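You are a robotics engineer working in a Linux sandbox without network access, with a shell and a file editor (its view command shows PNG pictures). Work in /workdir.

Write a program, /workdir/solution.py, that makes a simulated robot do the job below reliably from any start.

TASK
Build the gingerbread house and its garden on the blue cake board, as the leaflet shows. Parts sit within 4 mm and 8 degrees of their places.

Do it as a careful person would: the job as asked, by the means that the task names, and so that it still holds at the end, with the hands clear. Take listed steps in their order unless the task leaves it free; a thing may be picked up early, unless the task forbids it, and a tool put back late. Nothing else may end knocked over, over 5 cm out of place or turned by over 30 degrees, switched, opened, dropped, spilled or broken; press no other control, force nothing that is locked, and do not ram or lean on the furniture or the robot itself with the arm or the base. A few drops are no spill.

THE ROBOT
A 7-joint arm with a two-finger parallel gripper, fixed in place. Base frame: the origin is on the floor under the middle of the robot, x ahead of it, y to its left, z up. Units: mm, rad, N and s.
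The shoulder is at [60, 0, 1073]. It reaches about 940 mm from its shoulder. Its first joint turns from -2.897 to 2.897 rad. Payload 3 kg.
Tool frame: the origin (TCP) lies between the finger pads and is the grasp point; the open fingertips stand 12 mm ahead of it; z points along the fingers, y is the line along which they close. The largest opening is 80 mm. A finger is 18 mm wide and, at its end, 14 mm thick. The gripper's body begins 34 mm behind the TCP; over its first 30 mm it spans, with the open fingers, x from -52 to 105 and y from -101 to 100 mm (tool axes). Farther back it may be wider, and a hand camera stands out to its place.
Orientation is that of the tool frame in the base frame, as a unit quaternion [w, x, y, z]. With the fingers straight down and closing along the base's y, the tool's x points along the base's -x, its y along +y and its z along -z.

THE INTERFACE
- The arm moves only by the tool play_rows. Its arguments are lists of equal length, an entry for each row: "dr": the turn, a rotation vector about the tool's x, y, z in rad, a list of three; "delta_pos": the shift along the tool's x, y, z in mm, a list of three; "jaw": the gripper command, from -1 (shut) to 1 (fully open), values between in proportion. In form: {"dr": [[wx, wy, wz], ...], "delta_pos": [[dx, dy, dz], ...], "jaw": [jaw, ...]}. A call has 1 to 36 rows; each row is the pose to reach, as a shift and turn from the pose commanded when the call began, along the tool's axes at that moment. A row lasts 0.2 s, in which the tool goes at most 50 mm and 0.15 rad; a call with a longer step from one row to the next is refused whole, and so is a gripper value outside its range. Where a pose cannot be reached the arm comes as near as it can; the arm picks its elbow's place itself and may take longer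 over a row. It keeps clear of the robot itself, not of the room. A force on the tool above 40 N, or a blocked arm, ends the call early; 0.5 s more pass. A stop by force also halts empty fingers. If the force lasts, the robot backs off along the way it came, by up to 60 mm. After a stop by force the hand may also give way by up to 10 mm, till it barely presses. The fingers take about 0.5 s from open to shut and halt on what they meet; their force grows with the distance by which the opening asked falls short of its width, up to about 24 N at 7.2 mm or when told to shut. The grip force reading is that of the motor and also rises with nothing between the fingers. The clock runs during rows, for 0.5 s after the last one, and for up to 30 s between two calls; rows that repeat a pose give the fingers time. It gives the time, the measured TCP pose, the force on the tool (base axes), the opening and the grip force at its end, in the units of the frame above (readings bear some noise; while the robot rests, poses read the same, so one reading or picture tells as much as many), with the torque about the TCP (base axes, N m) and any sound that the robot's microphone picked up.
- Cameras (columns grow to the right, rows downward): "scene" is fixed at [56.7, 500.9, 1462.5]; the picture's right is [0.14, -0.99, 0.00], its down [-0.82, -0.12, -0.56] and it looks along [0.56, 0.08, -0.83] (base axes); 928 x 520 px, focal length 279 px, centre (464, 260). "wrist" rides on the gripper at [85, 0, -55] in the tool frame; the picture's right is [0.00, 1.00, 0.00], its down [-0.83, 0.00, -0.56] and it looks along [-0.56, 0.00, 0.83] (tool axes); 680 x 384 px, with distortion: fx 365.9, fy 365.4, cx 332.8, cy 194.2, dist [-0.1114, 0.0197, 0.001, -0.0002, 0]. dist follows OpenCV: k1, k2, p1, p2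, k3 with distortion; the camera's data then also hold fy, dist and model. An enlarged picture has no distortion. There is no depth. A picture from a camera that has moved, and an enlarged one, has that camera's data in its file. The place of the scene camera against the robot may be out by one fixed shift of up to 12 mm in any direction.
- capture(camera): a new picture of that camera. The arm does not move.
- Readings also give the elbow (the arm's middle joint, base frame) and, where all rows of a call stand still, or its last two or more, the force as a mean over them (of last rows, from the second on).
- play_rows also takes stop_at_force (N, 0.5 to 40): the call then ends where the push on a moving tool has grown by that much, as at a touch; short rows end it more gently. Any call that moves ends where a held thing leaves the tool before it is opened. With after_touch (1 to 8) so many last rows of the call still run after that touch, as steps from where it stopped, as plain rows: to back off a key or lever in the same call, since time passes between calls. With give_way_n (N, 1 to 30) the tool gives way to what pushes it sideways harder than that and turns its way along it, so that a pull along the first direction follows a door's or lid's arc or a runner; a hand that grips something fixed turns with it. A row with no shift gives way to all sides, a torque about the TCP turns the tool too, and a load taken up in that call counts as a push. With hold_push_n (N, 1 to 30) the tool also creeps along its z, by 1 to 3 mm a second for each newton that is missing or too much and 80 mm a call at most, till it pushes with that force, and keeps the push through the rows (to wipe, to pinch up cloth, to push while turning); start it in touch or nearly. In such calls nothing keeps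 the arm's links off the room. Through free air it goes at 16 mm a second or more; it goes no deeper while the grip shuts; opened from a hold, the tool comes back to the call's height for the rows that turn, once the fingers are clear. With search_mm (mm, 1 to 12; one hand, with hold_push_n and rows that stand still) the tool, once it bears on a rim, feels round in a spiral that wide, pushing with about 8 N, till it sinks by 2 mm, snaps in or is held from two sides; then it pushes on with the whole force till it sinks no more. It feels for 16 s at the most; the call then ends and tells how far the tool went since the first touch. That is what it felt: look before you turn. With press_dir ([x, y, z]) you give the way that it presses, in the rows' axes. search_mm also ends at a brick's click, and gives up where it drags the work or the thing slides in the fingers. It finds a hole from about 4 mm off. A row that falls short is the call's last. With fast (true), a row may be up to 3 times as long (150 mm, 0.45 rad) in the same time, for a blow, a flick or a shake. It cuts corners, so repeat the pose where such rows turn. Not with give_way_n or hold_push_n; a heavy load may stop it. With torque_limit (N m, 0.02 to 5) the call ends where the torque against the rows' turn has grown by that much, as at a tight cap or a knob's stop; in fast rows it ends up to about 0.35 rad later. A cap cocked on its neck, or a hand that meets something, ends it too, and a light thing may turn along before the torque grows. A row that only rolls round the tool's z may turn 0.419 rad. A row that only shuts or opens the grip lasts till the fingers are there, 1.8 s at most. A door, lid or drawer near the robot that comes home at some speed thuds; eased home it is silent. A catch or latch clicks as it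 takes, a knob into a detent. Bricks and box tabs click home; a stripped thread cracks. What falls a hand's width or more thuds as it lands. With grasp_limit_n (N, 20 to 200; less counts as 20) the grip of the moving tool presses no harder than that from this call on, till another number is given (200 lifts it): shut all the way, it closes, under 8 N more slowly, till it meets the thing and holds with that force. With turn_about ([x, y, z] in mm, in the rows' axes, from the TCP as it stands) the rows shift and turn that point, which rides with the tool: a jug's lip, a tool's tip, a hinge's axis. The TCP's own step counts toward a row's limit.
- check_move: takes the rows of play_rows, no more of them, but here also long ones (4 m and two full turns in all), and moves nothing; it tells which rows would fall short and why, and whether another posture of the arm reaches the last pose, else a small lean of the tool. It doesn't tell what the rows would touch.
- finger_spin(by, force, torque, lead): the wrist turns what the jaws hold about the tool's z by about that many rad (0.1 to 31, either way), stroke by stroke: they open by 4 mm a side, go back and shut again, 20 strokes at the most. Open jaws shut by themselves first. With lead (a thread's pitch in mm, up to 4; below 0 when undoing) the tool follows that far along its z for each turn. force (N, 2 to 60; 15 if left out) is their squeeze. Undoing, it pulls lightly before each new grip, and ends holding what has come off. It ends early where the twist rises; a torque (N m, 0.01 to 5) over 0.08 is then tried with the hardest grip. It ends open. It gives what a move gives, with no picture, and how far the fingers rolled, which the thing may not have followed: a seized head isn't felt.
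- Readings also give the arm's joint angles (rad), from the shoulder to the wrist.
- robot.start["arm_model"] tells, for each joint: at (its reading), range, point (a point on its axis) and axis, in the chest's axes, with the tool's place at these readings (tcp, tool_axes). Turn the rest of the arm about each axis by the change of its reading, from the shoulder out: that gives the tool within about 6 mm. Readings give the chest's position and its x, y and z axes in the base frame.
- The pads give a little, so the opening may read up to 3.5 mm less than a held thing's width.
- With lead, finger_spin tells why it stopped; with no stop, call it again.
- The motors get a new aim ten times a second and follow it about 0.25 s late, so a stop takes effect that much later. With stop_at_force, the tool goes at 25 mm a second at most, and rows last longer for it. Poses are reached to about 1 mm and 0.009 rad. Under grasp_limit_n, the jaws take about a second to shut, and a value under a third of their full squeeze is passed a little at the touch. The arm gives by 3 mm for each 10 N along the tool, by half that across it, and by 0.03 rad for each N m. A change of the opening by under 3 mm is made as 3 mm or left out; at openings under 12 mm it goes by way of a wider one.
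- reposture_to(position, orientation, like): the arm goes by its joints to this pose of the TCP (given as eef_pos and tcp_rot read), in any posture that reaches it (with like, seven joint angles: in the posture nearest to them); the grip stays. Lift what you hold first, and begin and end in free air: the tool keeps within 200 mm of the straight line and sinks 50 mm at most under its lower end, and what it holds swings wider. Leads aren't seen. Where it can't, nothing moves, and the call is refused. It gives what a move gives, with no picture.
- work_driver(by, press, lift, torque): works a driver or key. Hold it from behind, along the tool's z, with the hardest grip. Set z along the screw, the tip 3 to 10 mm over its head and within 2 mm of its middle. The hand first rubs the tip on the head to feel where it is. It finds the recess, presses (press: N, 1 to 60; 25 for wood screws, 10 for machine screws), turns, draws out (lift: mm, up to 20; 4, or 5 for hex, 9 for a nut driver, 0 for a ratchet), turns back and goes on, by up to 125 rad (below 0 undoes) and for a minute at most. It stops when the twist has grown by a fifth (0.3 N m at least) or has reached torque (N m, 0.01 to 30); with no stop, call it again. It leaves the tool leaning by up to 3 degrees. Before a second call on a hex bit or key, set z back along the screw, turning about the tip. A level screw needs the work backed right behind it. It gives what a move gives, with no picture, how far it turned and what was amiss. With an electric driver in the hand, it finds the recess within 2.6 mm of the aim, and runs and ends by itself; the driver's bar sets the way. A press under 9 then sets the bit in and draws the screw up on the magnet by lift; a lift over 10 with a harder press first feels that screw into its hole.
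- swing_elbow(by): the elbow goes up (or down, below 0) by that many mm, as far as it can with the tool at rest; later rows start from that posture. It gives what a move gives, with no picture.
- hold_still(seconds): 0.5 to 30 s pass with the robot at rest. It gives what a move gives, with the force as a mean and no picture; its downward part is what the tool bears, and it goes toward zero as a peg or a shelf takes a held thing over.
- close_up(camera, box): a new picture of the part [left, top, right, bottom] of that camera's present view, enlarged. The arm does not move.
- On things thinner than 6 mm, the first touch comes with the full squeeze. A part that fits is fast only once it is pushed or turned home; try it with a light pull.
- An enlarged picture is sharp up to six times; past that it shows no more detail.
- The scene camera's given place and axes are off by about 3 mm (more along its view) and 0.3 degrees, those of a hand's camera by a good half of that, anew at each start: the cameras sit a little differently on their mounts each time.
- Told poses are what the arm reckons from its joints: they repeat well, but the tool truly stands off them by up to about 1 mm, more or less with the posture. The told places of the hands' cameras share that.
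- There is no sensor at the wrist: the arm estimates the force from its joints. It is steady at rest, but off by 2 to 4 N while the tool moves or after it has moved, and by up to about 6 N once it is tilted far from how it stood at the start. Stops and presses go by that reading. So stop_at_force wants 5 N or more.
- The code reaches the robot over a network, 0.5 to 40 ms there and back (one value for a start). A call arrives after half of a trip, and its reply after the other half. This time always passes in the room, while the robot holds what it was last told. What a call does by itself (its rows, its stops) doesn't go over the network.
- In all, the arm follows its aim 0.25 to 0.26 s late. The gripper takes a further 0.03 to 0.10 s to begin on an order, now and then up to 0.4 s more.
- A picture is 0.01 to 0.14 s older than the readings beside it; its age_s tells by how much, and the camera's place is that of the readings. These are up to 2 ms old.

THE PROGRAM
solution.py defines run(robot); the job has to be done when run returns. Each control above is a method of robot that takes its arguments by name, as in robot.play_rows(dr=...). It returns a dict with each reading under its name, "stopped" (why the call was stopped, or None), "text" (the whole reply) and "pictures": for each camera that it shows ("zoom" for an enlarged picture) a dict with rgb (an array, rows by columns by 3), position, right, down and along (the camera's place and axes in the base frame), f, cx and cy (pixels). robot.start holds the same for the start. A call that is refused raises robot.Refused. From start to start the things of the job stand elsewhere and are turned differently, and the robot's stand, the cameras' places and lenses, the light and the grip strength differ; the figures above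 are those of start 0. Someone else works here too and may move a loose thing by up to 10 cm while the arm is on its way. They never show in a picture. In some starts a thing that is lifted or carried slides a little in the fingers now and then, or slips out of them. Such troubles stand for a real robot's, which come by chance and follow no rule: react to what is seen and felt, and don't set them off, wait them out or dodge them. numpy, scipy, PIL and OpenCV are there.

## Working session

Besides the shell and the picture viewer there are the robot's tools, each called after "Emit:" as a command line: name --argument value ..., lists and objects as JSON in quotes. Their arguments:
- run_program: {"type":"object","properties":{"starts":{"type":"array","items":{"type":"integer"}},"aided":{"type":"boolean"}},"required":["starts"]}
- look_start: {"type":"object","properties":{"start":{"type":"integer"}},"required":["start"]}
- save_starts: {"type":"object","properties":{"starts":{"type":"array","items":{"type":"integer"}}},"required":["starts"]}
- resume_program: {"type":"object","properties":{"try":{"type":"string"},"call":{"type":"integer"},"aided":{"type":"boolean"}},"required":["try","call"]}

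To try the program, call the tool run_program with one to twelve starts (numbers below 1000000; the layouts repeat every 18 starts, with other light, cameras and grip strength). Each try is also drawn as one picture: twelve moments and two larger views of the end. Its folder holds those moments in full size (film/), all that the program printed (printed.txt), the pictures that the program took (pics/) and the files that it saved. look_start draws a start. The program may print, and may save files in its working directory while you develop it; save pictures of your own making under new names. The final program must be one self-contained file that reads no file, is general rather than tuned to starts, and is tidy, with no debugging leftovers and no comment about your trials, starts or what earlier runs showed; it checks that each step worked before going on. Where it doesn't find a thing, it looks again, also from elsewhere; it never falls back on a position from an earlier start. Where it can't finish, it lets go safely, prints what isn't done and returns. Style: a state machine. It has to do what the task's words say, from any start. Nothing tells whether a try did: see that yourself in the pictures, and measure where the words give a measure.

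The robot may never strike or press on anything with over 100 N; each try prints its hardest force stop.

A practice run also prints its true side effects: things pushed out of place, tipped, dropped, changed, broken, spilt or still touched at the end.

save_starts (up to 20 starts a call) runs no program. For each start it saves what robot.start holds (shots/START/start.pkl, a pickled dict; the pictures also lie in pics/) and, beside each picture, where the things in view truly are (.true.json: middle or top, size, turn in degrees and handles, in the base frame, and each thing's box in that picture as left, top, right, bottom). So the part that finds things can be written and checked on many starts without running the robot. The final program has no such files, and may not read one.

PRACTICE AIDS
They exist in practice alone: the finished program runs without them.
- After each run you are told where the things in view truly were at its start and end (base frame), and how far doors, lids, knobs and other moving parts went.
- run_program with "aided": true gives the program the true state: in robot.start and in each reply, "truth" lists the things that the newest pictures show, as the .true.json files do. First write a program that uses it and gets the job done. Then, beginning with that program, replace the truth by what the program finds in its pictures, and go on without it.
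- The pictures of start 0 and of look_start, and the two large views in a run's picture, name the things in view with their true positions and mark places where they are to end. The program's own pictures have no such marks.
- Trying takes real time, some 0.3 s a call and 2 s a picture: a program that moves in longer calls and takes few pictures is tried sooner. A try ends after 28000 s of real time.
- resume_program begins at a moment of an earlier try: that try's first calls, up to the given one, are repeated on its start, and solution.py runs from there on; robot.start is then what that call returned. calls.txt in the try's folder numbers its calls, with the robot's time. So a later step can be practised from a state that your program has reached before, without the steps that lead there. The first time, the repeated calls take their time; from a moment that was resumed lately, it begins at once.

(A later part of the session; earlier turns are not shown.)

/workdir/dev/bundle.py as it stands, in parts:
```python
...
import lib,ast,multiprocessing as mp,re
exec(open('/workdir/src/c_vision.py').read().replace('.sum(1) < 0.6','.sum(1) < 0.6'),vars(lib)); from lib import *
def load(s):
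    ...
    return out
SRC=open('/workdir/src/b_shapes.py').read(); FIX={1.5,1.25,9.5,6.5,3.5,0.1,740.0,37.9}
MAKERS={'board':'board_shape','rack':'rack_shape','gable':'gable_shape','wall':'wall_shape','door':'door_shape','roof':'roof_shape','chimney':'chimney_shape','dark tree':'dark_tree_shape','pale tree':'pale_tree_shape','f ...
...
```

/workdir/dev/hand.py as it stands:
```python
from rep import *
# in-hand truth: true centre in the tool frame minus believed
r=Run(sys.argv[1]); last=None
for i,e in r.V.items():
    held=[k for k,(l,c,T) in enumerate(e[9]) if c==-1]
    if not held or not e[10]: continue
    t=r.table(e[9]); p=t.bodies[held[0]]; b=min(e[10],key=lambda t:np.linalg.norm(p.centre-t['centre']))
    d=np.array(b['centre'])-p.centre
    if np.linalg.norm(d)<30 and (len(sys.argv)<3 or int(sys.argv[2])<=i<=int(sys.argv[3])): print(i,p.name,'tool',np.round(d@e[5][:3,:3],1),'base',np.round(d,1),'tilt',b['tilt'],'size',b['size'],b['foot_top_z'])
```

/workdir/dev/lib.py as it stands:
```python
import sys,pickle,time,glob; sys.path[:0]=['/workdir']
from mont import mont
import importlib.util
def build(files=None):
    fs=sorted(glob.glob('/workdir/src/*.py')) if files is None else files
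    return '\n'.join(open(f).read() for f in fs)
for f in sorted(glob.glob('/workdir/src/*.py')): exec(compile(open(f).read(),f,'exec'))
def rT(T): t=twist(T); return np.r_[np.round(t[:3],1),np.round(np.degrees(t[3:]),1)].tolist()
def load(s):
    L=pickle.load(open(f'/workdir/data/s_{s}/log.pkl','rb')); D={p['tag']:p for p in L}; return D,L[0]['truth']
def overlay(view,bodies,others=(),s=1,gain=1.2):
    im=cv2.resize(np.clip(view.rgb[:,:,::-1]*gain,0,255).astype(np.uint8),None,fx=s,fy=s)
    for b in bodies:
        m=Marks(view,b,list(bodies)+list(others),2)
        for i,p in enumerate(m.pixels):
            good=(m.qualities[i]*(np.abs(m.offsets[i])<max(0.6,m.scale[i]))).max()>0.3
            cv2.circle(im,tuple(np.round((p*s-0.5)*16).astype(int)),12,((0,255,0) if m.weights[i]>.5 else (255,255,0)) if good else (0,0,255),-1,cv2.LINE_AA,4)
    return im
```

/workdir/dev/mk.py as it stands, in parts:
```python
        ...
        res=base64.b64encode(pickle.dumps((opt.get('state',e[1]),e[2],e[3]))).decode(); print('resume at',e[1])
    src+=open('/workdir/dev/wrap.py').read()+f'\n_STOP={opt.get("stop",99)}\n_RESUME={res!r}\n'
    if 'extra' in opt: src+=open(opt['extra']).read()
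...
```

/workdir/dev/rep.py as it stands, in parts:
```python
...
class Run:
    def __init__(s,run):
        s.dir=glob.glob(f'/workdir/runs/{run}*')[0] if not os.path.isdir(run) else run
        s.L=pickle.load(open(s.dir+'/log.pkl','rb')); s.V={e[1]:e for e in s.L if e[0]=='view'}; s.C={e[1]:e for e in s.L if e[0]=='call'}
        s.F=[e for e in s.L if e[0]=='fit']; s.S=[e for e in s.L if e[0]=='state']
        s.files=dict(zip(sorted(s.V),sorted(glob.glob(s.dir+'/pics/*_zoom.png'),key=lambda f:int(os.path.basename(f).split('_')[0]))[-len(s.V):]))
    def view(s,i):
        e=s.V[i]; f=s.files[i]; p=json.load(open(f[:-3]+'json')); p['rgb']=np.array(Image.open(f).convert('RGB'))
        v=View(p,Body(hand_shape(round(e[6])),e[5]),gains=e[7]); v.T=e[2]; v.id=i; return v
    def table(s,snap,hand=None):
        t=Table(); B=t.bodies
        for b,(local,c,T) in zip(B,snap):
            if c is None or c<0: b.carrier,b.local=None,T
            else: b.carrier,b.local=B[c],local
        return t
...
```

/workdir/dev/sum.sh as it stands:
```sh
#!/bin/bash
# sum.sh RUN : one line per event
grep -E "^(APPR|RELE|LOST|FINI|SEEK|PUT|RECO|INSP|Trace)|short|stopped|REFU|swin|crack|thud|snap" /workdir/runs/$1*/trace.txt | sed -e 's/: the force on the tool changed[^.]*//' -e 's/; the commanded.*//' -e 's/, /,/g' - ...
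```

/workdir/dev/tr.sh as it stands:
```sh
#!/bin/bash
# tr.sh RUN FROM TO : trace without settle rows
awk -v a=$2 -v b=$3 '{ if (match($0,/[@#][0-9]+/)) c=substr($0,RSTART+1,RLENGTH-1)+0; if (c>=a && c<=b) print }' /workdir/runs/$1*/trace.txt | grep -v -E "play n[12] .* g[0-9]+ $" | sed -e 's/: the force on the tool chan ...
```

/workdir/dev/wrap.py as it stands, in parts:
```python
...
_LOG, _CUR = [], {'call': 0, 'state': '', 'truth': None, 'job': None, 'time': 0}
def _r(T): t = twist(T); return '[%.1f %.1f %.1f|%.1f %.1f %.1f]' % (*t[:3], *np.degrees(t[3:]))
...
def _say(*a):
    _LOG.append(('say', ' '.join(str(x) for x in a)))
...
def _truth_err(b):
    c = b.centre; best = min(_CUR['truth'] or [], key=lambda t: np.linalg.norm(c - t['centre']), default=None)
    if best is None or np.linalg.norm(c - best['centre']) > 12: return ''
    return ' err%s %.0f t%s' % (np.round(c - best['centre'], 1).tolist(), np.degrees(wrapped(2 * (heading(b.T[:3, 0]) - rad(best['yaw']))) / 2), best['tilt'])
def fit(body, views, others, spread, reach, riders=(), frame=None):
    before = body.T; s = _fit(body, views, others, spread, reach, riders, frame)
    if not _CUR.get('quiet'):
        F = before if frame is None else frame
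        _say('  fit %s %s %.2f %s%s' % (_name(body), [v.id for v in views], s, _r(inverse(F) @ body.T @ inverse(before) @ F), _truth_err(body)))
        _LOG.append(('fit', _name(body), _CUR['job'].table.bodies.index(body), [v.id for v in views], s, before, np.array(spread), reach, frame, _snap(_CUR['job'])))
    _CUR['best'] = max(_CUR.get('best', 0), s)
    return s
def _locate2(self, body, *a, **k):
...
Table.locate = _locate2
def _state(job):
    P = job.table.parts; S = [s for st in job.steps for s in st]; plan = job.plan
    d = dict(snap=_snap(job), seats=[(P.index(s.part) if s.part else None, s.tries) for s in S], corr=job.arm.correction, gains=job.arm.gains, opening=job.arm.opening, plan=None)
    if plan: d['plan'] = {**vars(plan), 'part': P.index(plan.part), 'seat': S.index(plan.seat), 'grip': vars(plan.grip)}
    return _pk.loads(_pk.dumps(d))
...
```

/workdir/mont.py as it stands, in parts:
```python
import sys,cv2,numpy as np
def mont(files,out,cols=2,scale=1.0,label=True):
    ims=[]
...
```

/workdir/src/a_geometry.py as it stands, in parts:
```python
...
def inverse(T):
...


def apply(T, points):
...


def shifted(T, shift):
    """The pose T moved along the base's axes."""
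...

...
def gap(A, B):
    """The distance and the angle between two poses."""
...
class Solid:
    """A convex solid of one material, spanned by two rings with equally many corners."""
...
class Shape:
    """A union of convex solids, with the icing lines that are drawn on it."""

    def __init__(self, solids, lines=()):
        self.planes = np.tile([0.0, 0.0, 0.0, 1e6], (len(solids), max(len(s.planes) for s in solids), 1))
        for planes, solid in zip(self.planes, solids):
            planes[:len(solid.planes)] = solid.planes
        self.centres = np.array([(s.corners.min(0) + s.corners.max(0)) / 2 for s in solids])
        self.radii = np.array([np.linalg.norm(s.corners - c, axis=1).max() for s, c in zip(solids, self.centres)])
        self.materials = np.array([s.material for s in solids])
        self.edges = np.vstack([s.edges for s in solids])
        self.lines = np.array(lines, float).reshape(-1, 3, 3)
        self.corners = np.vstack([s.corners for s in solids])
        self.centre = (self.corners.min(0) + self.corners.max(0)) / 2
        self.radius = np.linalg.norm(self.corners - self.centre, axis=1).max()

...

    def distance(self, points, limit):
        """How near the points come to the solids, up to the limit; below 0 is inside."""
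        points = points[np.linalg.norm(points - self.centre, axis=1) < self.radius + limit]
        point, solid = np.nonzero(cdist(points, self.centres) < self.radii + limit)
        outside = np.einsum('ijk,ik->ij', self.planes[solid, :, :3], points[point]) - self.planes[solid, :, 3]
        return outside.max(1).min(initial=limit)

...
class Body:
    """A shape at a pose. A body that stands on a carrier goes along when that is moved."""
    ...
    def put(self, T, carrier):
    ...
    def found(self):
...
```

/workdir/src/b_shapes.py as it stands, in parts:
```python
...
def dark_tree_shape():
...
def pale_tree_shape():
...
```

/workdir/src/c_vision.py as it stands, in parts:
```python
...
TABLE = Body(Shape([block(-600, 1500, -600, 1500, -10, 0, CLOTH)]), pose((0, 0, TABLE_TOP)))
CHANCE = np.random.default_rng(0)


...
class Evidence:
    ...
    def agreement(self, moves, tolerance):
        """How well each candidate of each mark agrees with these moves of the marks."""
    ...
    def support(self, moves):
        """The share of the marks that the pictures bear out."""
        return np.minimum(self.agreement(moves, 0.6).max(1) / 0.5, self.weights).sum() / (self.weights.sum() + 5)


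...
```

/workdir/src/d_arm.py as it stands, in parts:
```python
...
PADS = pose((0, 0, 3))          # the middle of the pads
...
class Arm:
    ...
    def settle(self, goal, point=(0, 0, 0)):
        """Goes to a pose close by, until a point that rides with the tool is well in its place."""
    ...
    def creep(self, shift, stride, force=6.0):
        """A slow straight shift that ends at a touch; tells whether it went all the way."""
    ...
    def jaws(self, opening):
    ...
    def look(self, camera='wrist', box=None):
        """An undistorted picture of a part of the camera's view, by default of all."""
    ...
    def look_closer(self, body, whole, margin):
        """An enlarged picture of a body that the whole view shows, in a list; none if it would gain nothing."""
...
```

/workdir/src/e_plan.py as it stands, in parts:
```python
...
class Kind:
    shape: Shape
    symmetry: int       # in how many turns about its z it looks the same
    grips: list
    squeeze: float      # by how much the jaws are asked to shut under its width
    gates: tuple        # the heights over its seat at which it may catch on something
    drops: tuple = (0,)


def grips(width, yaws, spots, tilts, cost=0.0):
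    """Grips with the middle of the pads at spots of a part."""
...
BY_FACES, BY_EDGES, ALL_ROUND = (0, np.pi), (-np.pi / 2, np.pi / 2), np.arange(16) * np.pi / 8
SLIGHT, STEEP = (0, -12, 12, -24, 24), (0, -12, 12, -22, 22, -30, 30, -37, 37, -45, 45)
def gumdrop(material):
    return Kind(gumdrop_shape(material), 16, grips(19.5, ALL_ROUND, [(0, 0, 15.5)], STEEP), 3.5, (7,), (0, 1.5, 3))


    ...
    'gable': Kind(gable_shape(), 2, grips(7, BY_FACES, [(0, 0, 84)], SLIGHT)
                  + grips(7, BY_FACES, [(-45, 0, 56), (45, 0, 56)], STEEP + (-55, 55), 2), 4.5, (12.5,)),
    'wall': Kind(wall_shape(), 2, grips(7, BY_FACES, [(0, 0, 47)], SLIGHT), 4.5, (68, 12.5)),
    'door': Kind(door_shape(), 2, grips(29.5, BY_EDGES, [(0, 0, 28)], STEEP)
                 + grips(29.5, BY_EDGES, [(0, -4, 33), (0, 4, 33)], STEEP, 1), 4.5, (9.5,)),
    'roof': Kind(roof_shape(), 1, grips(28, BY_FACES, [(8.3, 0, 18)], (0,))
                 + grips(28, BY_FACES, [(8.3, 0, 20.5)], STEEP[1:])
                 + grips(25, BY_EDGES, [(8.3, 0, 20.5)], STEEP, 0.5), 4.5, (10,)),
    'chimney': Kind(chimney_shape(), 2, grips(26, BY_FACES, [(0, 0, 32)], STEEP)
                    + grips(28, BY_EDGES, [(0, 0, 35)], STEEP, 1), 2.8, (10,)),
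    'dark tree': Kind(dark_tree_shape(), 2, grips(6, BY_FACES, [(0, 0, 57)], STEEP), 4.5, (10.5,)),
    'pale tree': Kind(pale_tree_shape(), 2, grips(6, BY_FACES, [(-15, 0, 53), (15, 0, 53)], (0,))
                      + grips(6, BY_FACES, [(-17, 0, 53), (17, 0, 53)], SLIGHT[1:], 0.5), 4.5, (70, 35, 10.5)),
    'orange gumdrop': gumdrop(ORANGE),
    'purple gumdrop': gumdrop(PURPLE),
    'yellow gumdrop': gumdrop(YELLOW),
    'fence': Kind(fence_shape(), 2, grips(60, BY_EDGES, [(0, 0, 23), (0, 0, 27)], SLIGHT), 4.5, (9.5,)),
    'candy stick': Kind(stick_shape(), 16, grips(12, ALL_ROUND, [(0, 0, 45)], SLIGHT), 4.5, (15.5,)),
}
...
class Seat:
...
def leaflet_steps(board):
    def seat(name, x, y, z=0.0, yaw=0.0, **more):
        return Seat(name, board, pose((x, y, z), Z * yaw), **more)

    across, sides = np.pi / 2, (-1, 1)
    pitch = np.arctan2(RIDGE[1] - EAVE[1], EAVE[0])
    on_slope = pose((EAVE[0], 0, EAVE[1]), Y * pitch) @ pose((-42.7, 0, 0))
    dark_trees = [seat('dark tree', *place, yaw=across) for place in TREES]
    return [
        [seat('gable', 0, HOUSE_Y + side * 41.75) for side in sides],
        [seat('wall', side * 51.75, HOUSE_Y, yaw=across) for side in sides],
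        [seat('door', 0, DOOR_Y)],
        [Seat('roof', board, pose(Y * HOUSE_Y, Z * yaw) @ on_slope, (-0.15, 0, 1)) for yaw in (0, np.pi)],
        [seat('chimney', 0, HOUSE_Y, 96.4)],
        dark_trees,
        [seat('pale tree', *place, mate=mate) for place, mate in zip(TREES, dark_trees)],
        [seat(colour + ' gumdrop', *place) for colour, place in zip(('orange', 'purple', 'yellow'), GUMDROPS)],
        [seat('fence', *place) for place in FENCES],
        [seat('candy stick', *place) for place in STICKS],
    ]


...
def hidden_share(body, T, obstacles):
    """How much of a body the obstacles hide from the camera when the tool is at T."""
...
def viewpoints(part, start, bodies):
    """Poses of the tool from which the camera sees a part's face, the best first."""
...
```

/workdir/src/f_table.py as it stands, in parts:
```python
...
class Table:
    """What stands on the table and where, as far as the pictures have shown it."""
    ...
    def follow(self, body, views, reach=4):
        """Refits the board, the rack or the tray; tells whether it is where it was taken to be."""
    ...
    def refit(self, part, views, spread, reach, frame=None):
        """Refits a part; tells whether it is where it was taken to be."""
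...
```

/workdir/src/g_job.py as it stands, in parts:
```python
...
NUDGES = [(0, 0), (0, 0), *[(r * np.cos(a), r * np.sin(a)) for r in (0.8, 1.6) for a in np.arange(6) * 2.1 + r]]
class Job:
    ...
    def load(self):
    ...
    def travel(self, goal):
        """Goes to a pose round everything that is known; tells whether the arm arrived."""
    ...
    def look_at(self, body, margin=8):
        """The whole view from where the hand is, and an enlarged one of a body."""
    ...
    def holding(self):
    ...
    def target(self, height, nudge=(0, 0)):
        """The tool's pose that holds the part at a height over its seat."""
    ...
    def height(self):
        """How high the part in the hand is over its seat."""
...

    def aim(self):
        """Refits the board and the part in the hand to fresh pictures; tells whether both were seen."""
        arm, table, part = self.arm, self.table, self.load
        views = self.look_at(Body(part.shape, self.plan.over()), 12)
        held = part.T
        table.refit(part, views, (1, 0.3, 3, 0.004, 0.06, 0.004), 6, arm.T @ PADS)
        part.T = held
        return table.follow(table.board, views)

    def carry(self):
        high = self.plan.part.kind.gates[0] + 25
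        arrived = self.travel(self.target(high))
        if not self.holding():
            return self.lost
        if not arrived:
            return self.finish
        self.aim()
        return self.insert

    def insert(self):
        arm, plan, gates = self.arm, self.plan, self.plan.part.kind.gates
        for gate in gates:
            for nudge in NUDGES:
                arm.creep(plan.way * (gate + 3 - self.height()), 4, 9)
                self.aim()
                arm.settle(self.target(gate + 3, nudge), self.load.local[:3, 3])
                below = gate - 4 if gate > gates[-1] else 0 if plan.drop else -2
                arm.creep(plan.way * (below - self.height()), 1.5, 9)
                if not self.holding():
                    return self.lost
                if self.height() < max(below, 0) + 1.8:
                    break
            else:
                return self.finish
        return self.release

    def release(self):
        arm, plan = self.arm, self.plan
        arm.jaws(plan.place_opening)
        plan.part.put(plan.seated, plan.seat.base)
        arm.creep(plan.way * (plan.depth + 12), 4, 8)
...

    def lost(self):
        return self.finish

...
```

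View /workdir/runs/017_start3/film.png

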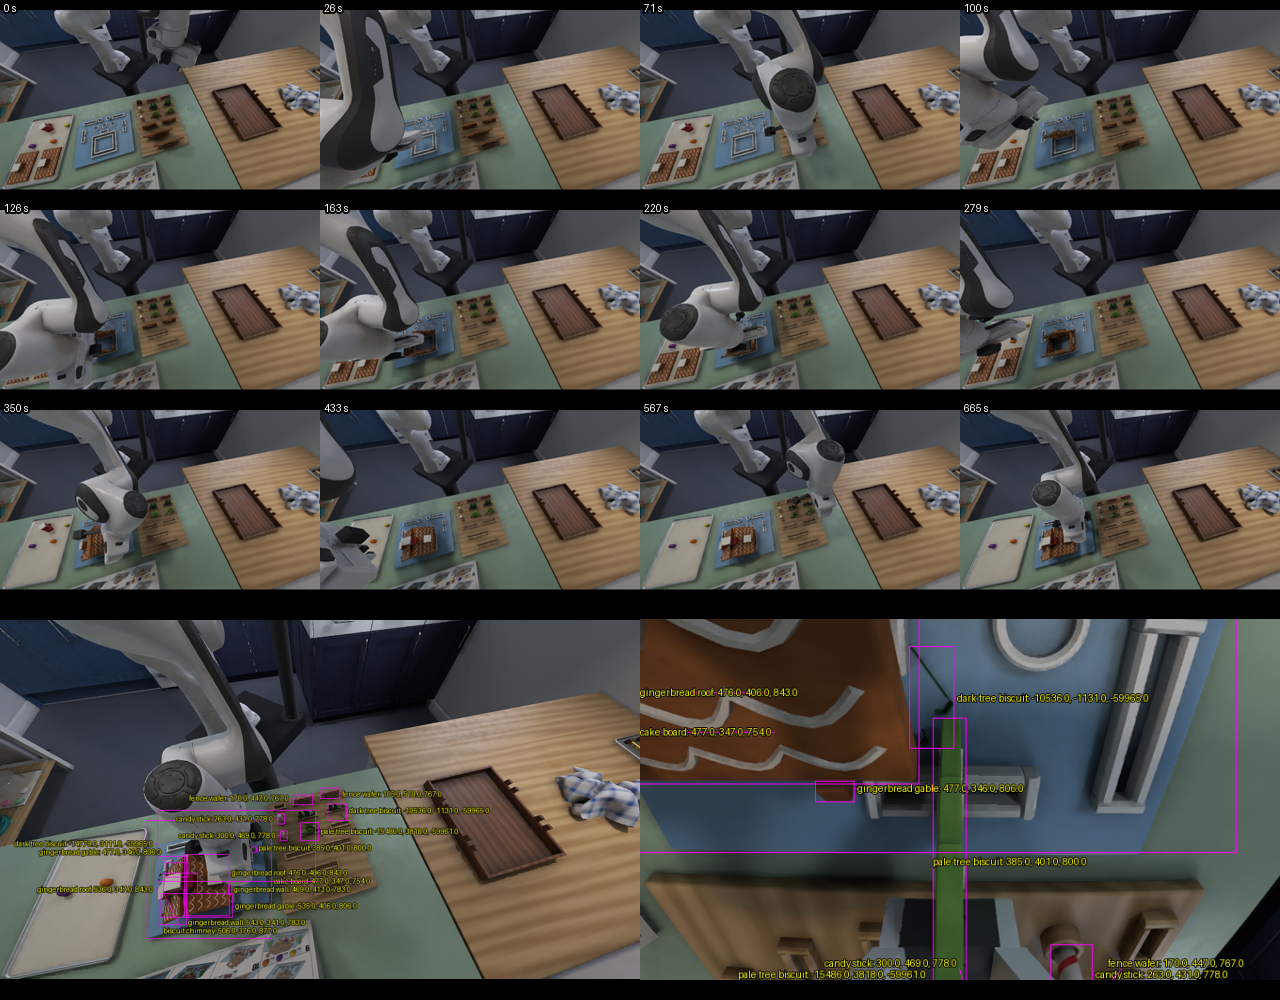

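```bash
cd /workdir/dev; python3 hand.py 017_start1 | cut -c1-110 | head -14; python3 hand.py 017_start2 | cut -c1-110 | awk 'NR%2==0' | head -20; python3 rep.py 017_start1 3 0.62 r41 r65 r67 41 65 67
```

```text
38 gable tool [-0.2  0.7  0.2] base [-0.6 -0.3 -0.2] tilt 0 size [154.0, 7.0, 105.0] [791.0, 896.0]
40 gable tool [-0.3 -0.8  0.5] base [ 0.3  0.8 -0.6] tilt 0 size [154.0, 7.0, 105.0] [769.0, 874.0]
65 gable tool [ 2.  -0.   8.9] base [ 0.1 -0.1 -9.1] tilt 0 size [154.0, 7.0, 105.0] [781.0, 886.0]
67 gable tool [1.9 0.3 9.2] base [-0.2 -0.2 -9.4] tilt 0 size [154.0, 7.0, 105.0] [760.0, 865.0]
71 gable tool [ 1.9 -0.2  8.8] base [ 0.2  0.1 -9. ] tilt 0 size [154.0, 7.0, 105.0] [760.0, 865.0]
74 gable tool [ 2.  -0.5  8.8] base [ 0.5  0.3 -9. ] tilt 0 size [154.0, 7.0, 105.0] [760.0, 865.0]
79 gable tool [2.4 0.2 9.6] base [ 0.2 -0.4 -9.9] tilt 0 size [154.0, 7.0, 105.0] [760.0, 865.0]
84 gable tool [ 3.2 -0.3  8.8] base [ 1.1 -0.6 -9.3] tilt 1 size [154.0, 7.0, 105.0] [760.0, 866.0]
90 gable tool [2.  0.6 9.1] base [-0.3 -0.5 -9.3] tilt 0 size [154.0, 7.0, 105.0] [760.0, 865.0]
96 gable tool [ 2.3 -0.3  8.8] base [ 0.6 -0.1 -9.1] tilt 0 size [154.0, 7.0, 105.0] [760.0, 865.0]
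103 gable tool [ 2.8 -0.3  8.9] base [ 0.9 -0.3 -9.3] tilt 0 size [154.0, 7.0, 105.0] [759.0, 865.0]
110 gable tool [ 2.4 -0.3  8.8] base [ 0.6 -0.1 -9.1] tilt 0 size [154.0, 7.0, 105.0] [759.0, 865.0]
114 gable tool [ 2.9 -0.6  9.3] base [ 1.1 -0.2 -9.7] tilt 0 size [154.0, 7.0, 105.0] [760.0, 865.0]
120 gable tool [3.7 0.2 8.4] base [ 1.3 -1.4 -9. ] tilt 1 size [154.0, 7.0, 105.0] [759.0, 866.0]
44 gable tool [-1.  -0.3  1.1] base [-0.4  1.  -1.1] tilt 0 size [154.0, 7.0, 105.0] [769.0, 874.0]
76 gable tool [-1.4 -0.1  1. ] base [-0.8  1.2 -1. ] tilt 0 size [154.0, 7.0, 105.0] [768.0, 874.0]
103 wall tool [-0.8 -0.5  0.4] base [ 0.9  0.1 -0.4] tilt 0 size [74.0, 7.0, 58.0] [847.0, 905.0]
106 wall tool [-1.  -0.6  0.6] base [ 1.2  0.2 -0.6] tilt 0 size [74.0, 7.0, 58.0] [824.0, 882.0]
142 wall tool [-1.5 -0.2  0.5] base [ 1.3  0.7 -0.5] tilt 0 size [74.0, 7.0, 58.0] [847.0, 905.0]
145 wall tool [-0.9 -0.2  1. ] base [ 0.8  0.3 -1. ] tilt 0 size [74.0, 7.0, 58.0] [824.0, 882.0]
151 wall tool [-1.  -0.3  0.3] base [ 1.   0.4 -0.3] tilt 0 size [74.0, 7.0, 58.0] [769.0, 827.0]
177 door tool [-0.9 -0.9  4. ] base [-0.6  0.7 -4.1] tilt 0 size [30.0, 7.0, 47.0] [785.0, 832.0]
180 door tool [-0.9 -0.9  3.4] base [-0.7  0.7 -3.5] tilt 0 size [30.0, 7.0, 47.0] [763.0, 810.0]
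188 door tool [-1.6 -0.6  3.4] base [-1.1 -0.  -3.7] tilt 2 size [30.0, 7.0, 47.0] [763.0, 810.0]
192 door tool [-0.9 -0.5  2.9] base [-0.5  0.2 -3. ] tilt 2 size [30.0, 7.0, 47.0] [763.0, 810.0]
198 door tool [-0.9 -0.4  2.8] base [-0.5  0.1 -2.9] tilt 0 size [30.0, 7.0, 47.0] [763.0, 810.0]
204 door tool [-1.2 -0.   3.1] base [-0.4 -0.3 -3.3] tilt 1 size [30.0, 7.0, 47.0] [763.0, 810.0]
209 door tool [-1.6 -0.   3.2] base [-0.8 -0.5 -3.5] tilt 2 size [30.0, 7.0, 47.0] [763.0, 810.0]
214 door tool [-1.  -0.1  3.1] base [-0.4 -0.1 -3.2] tilt 0 size [30.0, 7.0, 47.0] [764.0, 811.0]
219 door tool [-1.6 -0.7  2.4] base [-1.3 -0.  -2.6] tilt 1 size [30.0, 7.0, 47.0] [763.0, 810.0]
224 door tool [-1.8 -1.   2.4] base [-1.6 -0.  -2.8] tilt 2 size [30.0, 7.0, 47.0] [763.0, 810.0]
231 door tool [-1.7 -0.1  2.7] base [-1.  -0.6 -2.9] tilt 5 size [30.0, 7.0, 47.0] [764.0, 811.0]
236 door tool [-1.5 -0.6  2.6] base [-1.1 -0.1 -2.9] tilt 2 size [30.0, 7.0, 47.0] [764.0, 811.0]
242 door tool [-1.8 -0.8  2.3] base [-1.5 -0.1 -2.6] tilt 4 size [30.0, 7.0, 47.0] [764.0, 812.0]Traceback (most recent call last):
  File "/workdir/dev/rep.py", line 26, in <module>
    i=int(a.lstrip('r')); v=r.view(i); t=r.after(i)
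                            ~~~~~~^^^
  File "/workdir/dev/rep.py", line 11, in view
    e=s.V[i]; f=s.files[i]; p=json.load(open(f[:-3]+'json')); p['rgb']=np.array(Image.open(f).convert('RGB'))
      ~~~^^^
KeyError: 41
```

```bash
cd /workdir/dev; python3 rep.py 017_start1 3 0.62 r38 r65 r67 38 65 67
```

```text
(no output)
```

View /workdir/m.png

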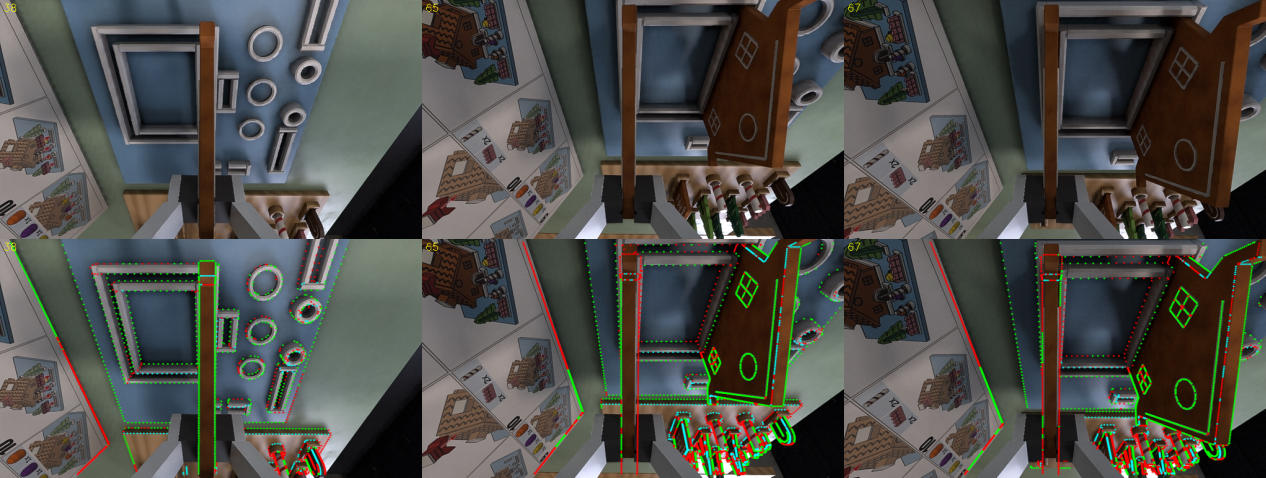

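```bash
cd /workdir; cp -r src src_bak3; python3 - <<'E'
import re
p='/workdir/src/a_geometry.py'; s=open(p).read()
s=s.replace("""    def __init__(self, solids, lines=()):
        self.planes""","""    def __init__(self, solids, lines=()):
        self.solids = solids
        self.planes""")
s=s.replace('''    def distance(self, points, limit):''','''    def squashed(self, frame, share):
        """The shape pressed to a share of its width along a frame's y."""
        M = frame @ np.diag([1, share, 1, 1]) @ inverse(frame)
        return Shape([Solid(*np.split(apply(M, s.corners), 2), s.material) for s in self.solids],
                     [(*apply(M, line[:2]), line[2]) for line in self.lines])

    def distance(self, points, limit):''')
open(p,'w').write(s)
E
cat > dev/held.py <<'E'
from rep import *
def cases(runs,maxn=3):
    for run in runs:
        r=Run(run); cnt={}
        for i,e in r.V.items():
            held=[k for k,(l,c,T) in enumerate(e[9]) if c==-1]
            if not held or not e[10] or e[3]>400: continue
            t=r.table(e[9]); p=t.bodies[held[0]]; b=min(e[10],key=lambda t:np.linalg.norm(p.centre-t['centre']))
            d=np.array(b['centre'])-p.centre
            if np.linalg.norm(d)>30: continue
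            cnt[held[0]]=cnt.get(held[0],0)+1
            if cnt[held[0]]>maxn: continue
            yield run,r,i,e,t,p,d
if __name__=='__main__':
  for run,r,i,e,t,p,d in cases(sys.argv[1:],2):
    views=[r.view(i)]+([r.view(i+1)] if i+1 in r.V else []); pads=e[5]@PADS
    T0=p.T; sh=p.shape; out=[]
    for k in (1,.97,.94,.91,.88,.85):
        p.shape=sh.squashed(inverse(T0)@pads,k); p.T=shifted(T0,d*(np.linalg.norm(d)>2.5))
        out.append(fit(p,views,t.bodies,(.3,.3,.3,.002,.002,.002),2.5,frame=pads))
    print(run,i,p.name,'w',e[6],np.round(d,1),np.round(out,2),'hid %.2f'%hidden_share(p,e[5],[b for b in t.bodies if b is not p]))
E
cd dev; python3 held.py 017_start1 017_start2 017_start3 | head -50
```

```text
017_start1 38 gable w 6.5 [-0.6 -0.3 -0.2] [0.98 0.98 0.98 0.98 0.98 0.98] hid 0.00
017_start1 40 gable w 6.5 [ 0.3  0.8 -0.6] [0.98 0.98 0.98 0.98 0.98 0.98] hid 0.00
017_start1 65 gable w 5.3 [ 0.1 -0.1 -9.1] [0.93 0.95 0.95 0.96 0.96 0.97] hid 0.00
017_start1 67 gable w 5.3 [-0.2 -0.2 -9.4] [0.93 0.92 0.93 0.93 0.95 0.95] hid 0.02
017_start2 42 gable w 5.9 [-0.4  1.3 -0.6] [0.97 0.98 0.98 0.98 0.98 0.98] hid 0.00
017_start2 44 gable w 5.9 [-0.4  1.  -1.1] [0.92 0.93 0.94 0.94 0.94 0.95] hid 0.00
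017_start2 74 gable w 6.3 [-0.7  1.  -0.6] [0.95 0.95 0.95 0.95 0.95 0.95] hid 0.00
017_start2 76 gable w 6.3 [-0.8  1.2 -1. ] [0.98 0.98 0.98 0.98 0.98 0.98] hid 0.00
017_start2 102 wall w 6.6 [ 0.9  0.1 -0.4] [0.95 0.95 0.95 0.95 0.95 0.95] hid 0.00
017_start2 105 wall w 6.6 [ 1.2  0.2 -0.6] [0.97 0.97 0.97 0.97 0.97 0.97] hid 0.00
017_start2 142 wall w 6.6 [ 1.3  0.7 -0.5] [0.96 0.96 0.96 0.97 0.96 0.97] hid 0.00
017_start2 145 wall w 6.6 [ 0.8  0.3 -1. ] [0.97 0.97 0.97 0.97 0.97 0.97] hid 0.00
017_start2 176 door w 29.0 [-0.6  0.7 -4.1] [0. 0. 0. 0. 0. 0.] hid 1.00
017_start2 179 door w 29.0 [-0.7  0.7 -3.5] [0. 0. 0. 0. 0. 0.] hid 1.00
017_start3 41 gable w 5.9 [-0.8  1.3 -0.8] [0.97 0.97 0.98 0.98 0.98 0.98] hid 0.00
017_start3 43 gable w 5.9 [-0.6  1.4 -1.1] [0.96 0.97 0.98 0.98 0.98 0.98] hid 0.00
017_start3 65 gable w 6.1 [-0.9  0.9 -1. ] [0.97 0.97 0.97 0.98 0.98 0.98] hid 0.00
017_start3 67 gable w 6.1 [-1.   0.6 -0.7] [0.97 0.97 0.97 0.98 0.98 0.97] hid 0.00
017_start3 91 wall w 5.9 [ 1.1  1.1 -0.9] [0.96 0.96 0.96 0.96 0.96 0.96] hid 0.00
017_start3 94 wall w 5.9 [ 1.   0.6 -0.8] [0.97 0.97 0.97 0.97 0.97 0.97] hid 0.00
017_start3 128 wall w 5.9 [ 1.   1.3 -1.1] [0.96 0.96 0.96 0.96 0.96 0.96] hid 0.00
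017_start3 131 wall w 5.9 [ 1.3  0.8 -0.4] [0.96 0.96 0.96 0.96 0.96 0.96] hid 0.00
017_start3 164 door w 29.2 [-0.1 -0.2 -1.1] [0. 0. 0. 0. 0. 0.] hid 1.00
017_start3 167 door w 29.2 [ 0.3 -0.2 -0.8] [0. 0. 0. 0. 0. 0.] hid 1.00
017_start3 196 roof w 27.7 [-1.   1.7 -0.9] [0.5  0.88 0.93 0.76 0.51 0.43] hid 0.00
017_start3 199 roof w 27.7 [-1.3  0.9 -0.8] [0.46 0.85 0.92 0.77 0.49 0.4 ] hid 0.00
017_start3 231 roof w 27.5 [ 0.7 -0.1 -2.5] [0.73 0.92 0.94 0.73 0.48 0.42] hid 0.00
017_start3 234 roof w 27.5 [ 0.9  0.4 -2.2] [0.52 0.9  0.95 0.84 0.57 0.45] hid 0.00
017_start3 415 pale tree w 5.9 [-0.3  0.2 -0.6] [0.95 0.96 0.96 0.95 0.95 0.96] hid 0.00
017_start3 418 pale tree w 5.9 [ 0.7  0.9 -1.2] [0.94 0.94 0.93 0.94 0.95 0.94] hid 0.00
```

```bash
cd /workdir; python3 - <<'E'
p='/workdir/src/c_vision.py'; s=open(p).read()
s=s.replace("""        return np.minimum(self.agreement(moves, 0.6).max(1) / 0.5, self.weights).sum() / (self.weights.sum() + 5)""",
"""        borne_out = np.minimum(self.agreement(moves, 0.6).max(1) / 0.5, self.weights)
        if SW: return borne_out @ self.shares / (self.weights @ self.shares + 2)
        return borne_out.sum() / (self.weights.sum() + 5)""")
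s=s.replace("CHANCE = np","SW = 0\nCHANCE = np")
open(p,'w').write(s)
E
cat > /tmp/t2.py <<'E'
import sys; sys.path.insert(0,'/workdir/dev')
from held import *
import lib; lib.SW=1
for run,r,i,e,t,p,d in cases(sys.argv[1:],1):
    if p.name=='door': continue
    views=[r.view(i)]+([r.view(i+1)] if i+1 in r.V else []); pads=e[5]@PADS
    T0=shifted(p.T,d*(np.linalg.norm(d)>2.5)); sh=p.shape; out=[]
    p.shape=sh.squashed(inverse(T0)@pads,0.95 if p.name=='roof' else 0.9)
    for s in range(-8,9,2):
        p.T=shifted(T0,Z*s)
        out.append(fit(p,views,t.bodies,(.3,.3,.3,.002,.002,.002),2.5,frame=pads))
    print(run,i,p.name,np.round(out,2))
E
cd dev; python3 /tmp/t2.py 017_start1 017_start2 017_start3; ./tr.sh 017_start1 55 66
```

```text
017_start1 38 gable [0.8  0.89 0.92 0.92 0.96 0.96 0.97 0.94 0.87]
017_start1 65 gable [0.83 0.81 0.84 0.9  0.91 0.81 0.77 0.76 0.82]
017_start2 42 gable [0.85 0.88 0.88 0.89 0.97 0.96 0.96 0.93 0.88]
017_start2 74 gable [0.78 0.84 0.84 0.87 0.95 0.95 0.95 0.95 0.94]
017_start2 102 wall [0.72 0.75 0.77 0.82 0.94 0.95 0.85 0.81 0.81]
017_start2 142 wall [0.74 0.77 0.8  0.82 0.95 0.95 0.86 0.83 0.82]
017_start3 41 gable [0.85 0.86 0.95 0.96 0.96 0.96 0.95 0.91 0.86]
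017_start3 65 gable [0.79 0.84 0.85 0.94 0.94 0.94 0.94 0.94 0.88]
017_start3 91 wall [0.71 0.73 0.76 0.81 0.95 0.96 0.84 0.81 0.81]
017_start3 128 wall [0.71 0.74 0.77 0.81 0.95 0.95 0.82 0.81 0.79]
017_start3 196 roof [0.06 0.04 0.08 0.93 0.92 0.75 0.09 0.06 0.12]
017_start3 231 roof [0.25 0.35 0.75 0.91 0.93 0.94 0.92 0.85 0.45]
017_start3 415 pale tree [0.76 0.79 0.83 0.93 0.95 0.92 0.89 0.88 0.88]
  fit gable [53,54,56] 0.96 [-0.1 0 0|0 0 0] err[0.1,0.1,1.6] 0 t0
   #59 play n14 d[8.5,-0.1,40.2] f[0.4,-0.6,3.4] w21.3 g0 
   #60 play n3 d[0,0,0] f[-0.7,-1.1,4.7] w5.3 g14 
LIFT @60 t113 real125 
   #61 play n6 d[-3.3,0.1,-15.7] f[0.9,-0.9,-0.8] w5.3 g14 
CARRY @62 t116 real129 
   #64 play n16 d[312.7,11.3,-64.8] f[-1.7,1.9,1.5] w5.3 g14 
  fit gable [65] 0.85 [0.2 -0.3 1.9|0 -2.4 0] err[-1.0,1.3,7.2] -0 t0
  fit board [65] 0.80 [0.3 0.2 0.1|0 0 0.1] err[-0.3,0.5,0.8] -0 t0
INSERT @65 t119 real135 
   #66 play n6 d[4.3,0,20.6] f[1.3,-1.7,2.9] w5.3 g14 
  fit gable [67] 0.79 [-0.1 0.2 1.7|0 -1.8 0.1] err[-1.0,1.1,7.8] -1 t0
  fit board [67] 0.79 [-0.1 -0.1 0.2|0 0 0] err[-0.4,0.5,0.8] -0 t0
```

```bash
cd /workdir; python3 - <<'E'
def sub(p,a,b,n=1):
    s=open(p).read(); assert s.count(a)>=1,(p,a); open(p,'w').write(s.replace(a,b))
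V='src/c_vision.py'; P='src/e_plan.py'; T='src/f_table.py'; J='src/g_job.py'; S='src/b_shapes.py'
sub(V,"""        borne_out = np.minimum(self.agreement(moves, 0.6).max(1) / 0.5, self.weights)
        if SW: return borne_out @ self.shares / (self.weights @ self.shares + 2)
        return borne_out.sum() / (self.weights.sum() + 5)""","""        return np.minimum(self.agreement(moves, 0.6).max(1) / 0.5, self.weights).sum() / (self.weights.sum() + 5)""")
sub(V,"SW = 0\n","")
sub(P,"""    gates: tuple        # the heights over its seat at which it may catch on something
    drops: tuple = (0,)
""","""    gates: tuple        # the heights over its seat at which it may catch on something
    slack: float        # the height under which it is past all that
    socketed: bool = True
    drops: tuple = (0,)
""")
sub(P,"STEEP), 3.5, (7,), (0, 1.5, 3))","STEEP), 2.5, (7,), 2.5,\n                drops=(0, 1.5, 3))")
sub(P,"2), 4.5, (12.5,)),","2), 4.5, (12.5,), 5),")
sub(P,"[(0, 0, 47)], SLIGHT), 4.5, (68, 12.5)),","[(0, 0, 42)], SLIGHT), 4.5, (68, 12.5), 6),")
sub(P,"STEEP, 1), 4.5, (9.5,)),","STEEP, 1), 4.5, (9.5,), 4.5),")
sub(P,"STEEP, 0.5), 4.5, (10,)),","STEEP, 0.5), 4.5, (10,), 2.5, False),")
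sub(P,"STEEP, 1), 2.8, (10,)),","STEEP, 1), 2.8, (10,), 2.5, False),")
s=open(P).read(); a=s.index("    'dark tree': Kind("); b=s.index("    'orange gumdrop'")
s=s[:a]+"""    'dark tree': Kind(dark_tree_shape(), 2, grips(33.5, BY_EDGES, [(0, 0, 51)], STEEP), 2.3, (10.5,), 5),
    'pale tree': Kind(pale_tree_shape(), 2, grips(33.5, BY_EDGES, [(0, 0, 52)], STEEP), 2.3, (70, 35, 10.5), 5),
"""+s[b:]; open(P,'w').write(s)
sub(P,"SLIGHT), 4.5, (9.5,)),\n    'candy","SLIGHT), 2.5, (9.5,), 4.5),\n    'candy")
sub(P,"[(0, 0, 45)], SLIGHT), 4.5, (15.5,)),","[(0, 0, 42)], SLIGHT), 3.5, (15.5,), 6),")
sub(P,"HOUSE_Y, 96.4)","HOUSE_Y, 99.3)")
open(T,'a').write('''
    def refit_held(self, part, views, pads):
        """Refits the part in the fingers if it has clearly slid down or swung between the pads."""
        others = [body for body in self.bodies if body is not part]

        def attempt(shape, slide, spread):
            body = Body(shape, shifted(part.T, -Z * slide))
            return fit(body, views, others, spread, 4, frame=pads), body.T, shape

        # The pads press it a little flatter than it is.
        shapes = [part.shape.squashed(inverse(part.T) @ pads, share) for share in (1, 0.95)]
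        as_held = max(attempt(shape, 0, (0.15, 0.2, 0.15, 0.002, 0.002, 0.002))[0] for shape in shapes)
        support, T, _ = max((attempt(shape, slide, (1, 0.2, 2, 0.002, 0.03, 0.002))
                             for shape in shapes for slide in (0, 4, 8, 12)), key=lambda found: found[0])
        if support > max(as_held + 0.1, 0.6) and gap(part.T, T)[0] > 1.5:
            part.T = T
''')
s=open(J).read(); a=s.index("    def aim(self):"); b=s.index("    def lost(self):")
s=s[:a]+'''    def aim(self):
        """Refits the seat's base and the part in the hand to fresh pictures."""
        arm, table, part = self.arm, self.table, self.load
        whole = arm.look()
        table.refit_held(part, [whole, *arm.look_closer(part, whole, 14)], arm.T @ PADS)
        table.follow(table.board, [whole])

    def rise_to(self, height):
        self.arm.creep(self.plan.way * (height - self.height()), 4, 9)

    def sound(self):
        """Sets the part down on its socket's rim, to feel how far it hangs from the fingers."""
        gate, part = self.plan.part.kind.gates[-1], self.load
        self.rise_to(gate + 16)
        self.arm.settle(self.target(gate + 16, (0, 5)))
        if not self.arm.creep(self.plan.way * -20, 1.5, 7):
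            part.T = shifted(part.T, Z * (gate + 0.5 - self.height()))
        self.rise_to(gate + 3)

    def carry(self):
        high = self.plan.part.kind.gates[0] + 25
        arrived = self.travel(self.target(high))
        if not self.holding():
            return self.lost
        if not arrived:
            return self.finish
        self.aim()
        return self.insert

    def insert(self):
        arm, plan, kind = self.arm, self.plan, self.plan.part.kind
        for gate in kind.gates:
            last = gate == kind.gates[-1]
            for attempt, nudge in enumerate(NUDGES):
                if last and kind.socketed and attempt % 4 == 1:
                    self.sound()
                self.rise_to(gate + 3)
                self.aim()
                self.rise_to(gate + 3)
                arm.settle(self.target(gate + 3, nudge), self.load.local[:3, 3])
                below = gate - 6 if not last else 0 if plan.drop else -2
                arm.creep(plan.way * (below - self.height()), 1.5, 9)
                if not self.holding():
                    return self.lost
                if self.height() < (kind.slack if last else below + 1.8):
                    break
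            else:
                return self.finish
        return self.release

    def release(self):
        arm, plan = self.arm, self.plan
        arm.jaws(plan.place_opening)
        plan.part.put(plan.seated, plan.seat.base)
        arm.creep(plan.way * (plan.depth + 12), 4, 8)
        return self.check

    def check(self):
        arm, table, plan, part = self.arm, self.table, self.plan, self.plan.part
        if not any(map(self.travel, viewpoints(part, arm.T, table.bodies))):
            return self.finish
        views = self.look_at(part)
        table.follow(table.board, views)
        seen = table.refit(part, views, (2, 2, 3, 0.05, 0.05, 0.05), 8)
        part.T = plan.seated
        table.refit(part, views, (0.5, 0.5, 0.2, 0.003, 0.003, 0.01), 2.5)
        plan.seat.part = part
        return self.choose

'''+s[b:]; open(J,'w').write(s)
W='dev/wrap.py'
sub(W,"def _state(job):",'''_refit_held = Table.refit_held
def _rh(self, part, views, pads):
    before = part.T; _CUR['quiet'], _CUR['best'], _CUR['all'] = True, 0, []; r = _refit_held(self, part, views, pads); _CUR['quiet'] = False
    _say('  held', part.name, [v.id for v in views], 'as %.2f best %.2f' % (max(_CUR['all'][:2]), _CUR['best']), 'MOVED ' + _r(inverse(pads) @ part.T @ inverse(before) @ pads) if gap(before, part.T)[0] > 0.01 else '', _truth_err(part)); return r
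Table.refit_held = _rh
def _state(job):''')
sub(W,"    _CUR['best'] = max(_CUR.get('best', 0), s)\n","    _CUR['best'] = max(_CUR.get('best', 0), s); _CUR.setdefault('all', []).append(s)\n")
E
sed -i 's/|short|stopped|REFU|swin|crack/|short|stopped|REFU|MOVED|crack/' dev/sum.sh; python3 dev/mk.py dev
```

```text
1650 lines
```

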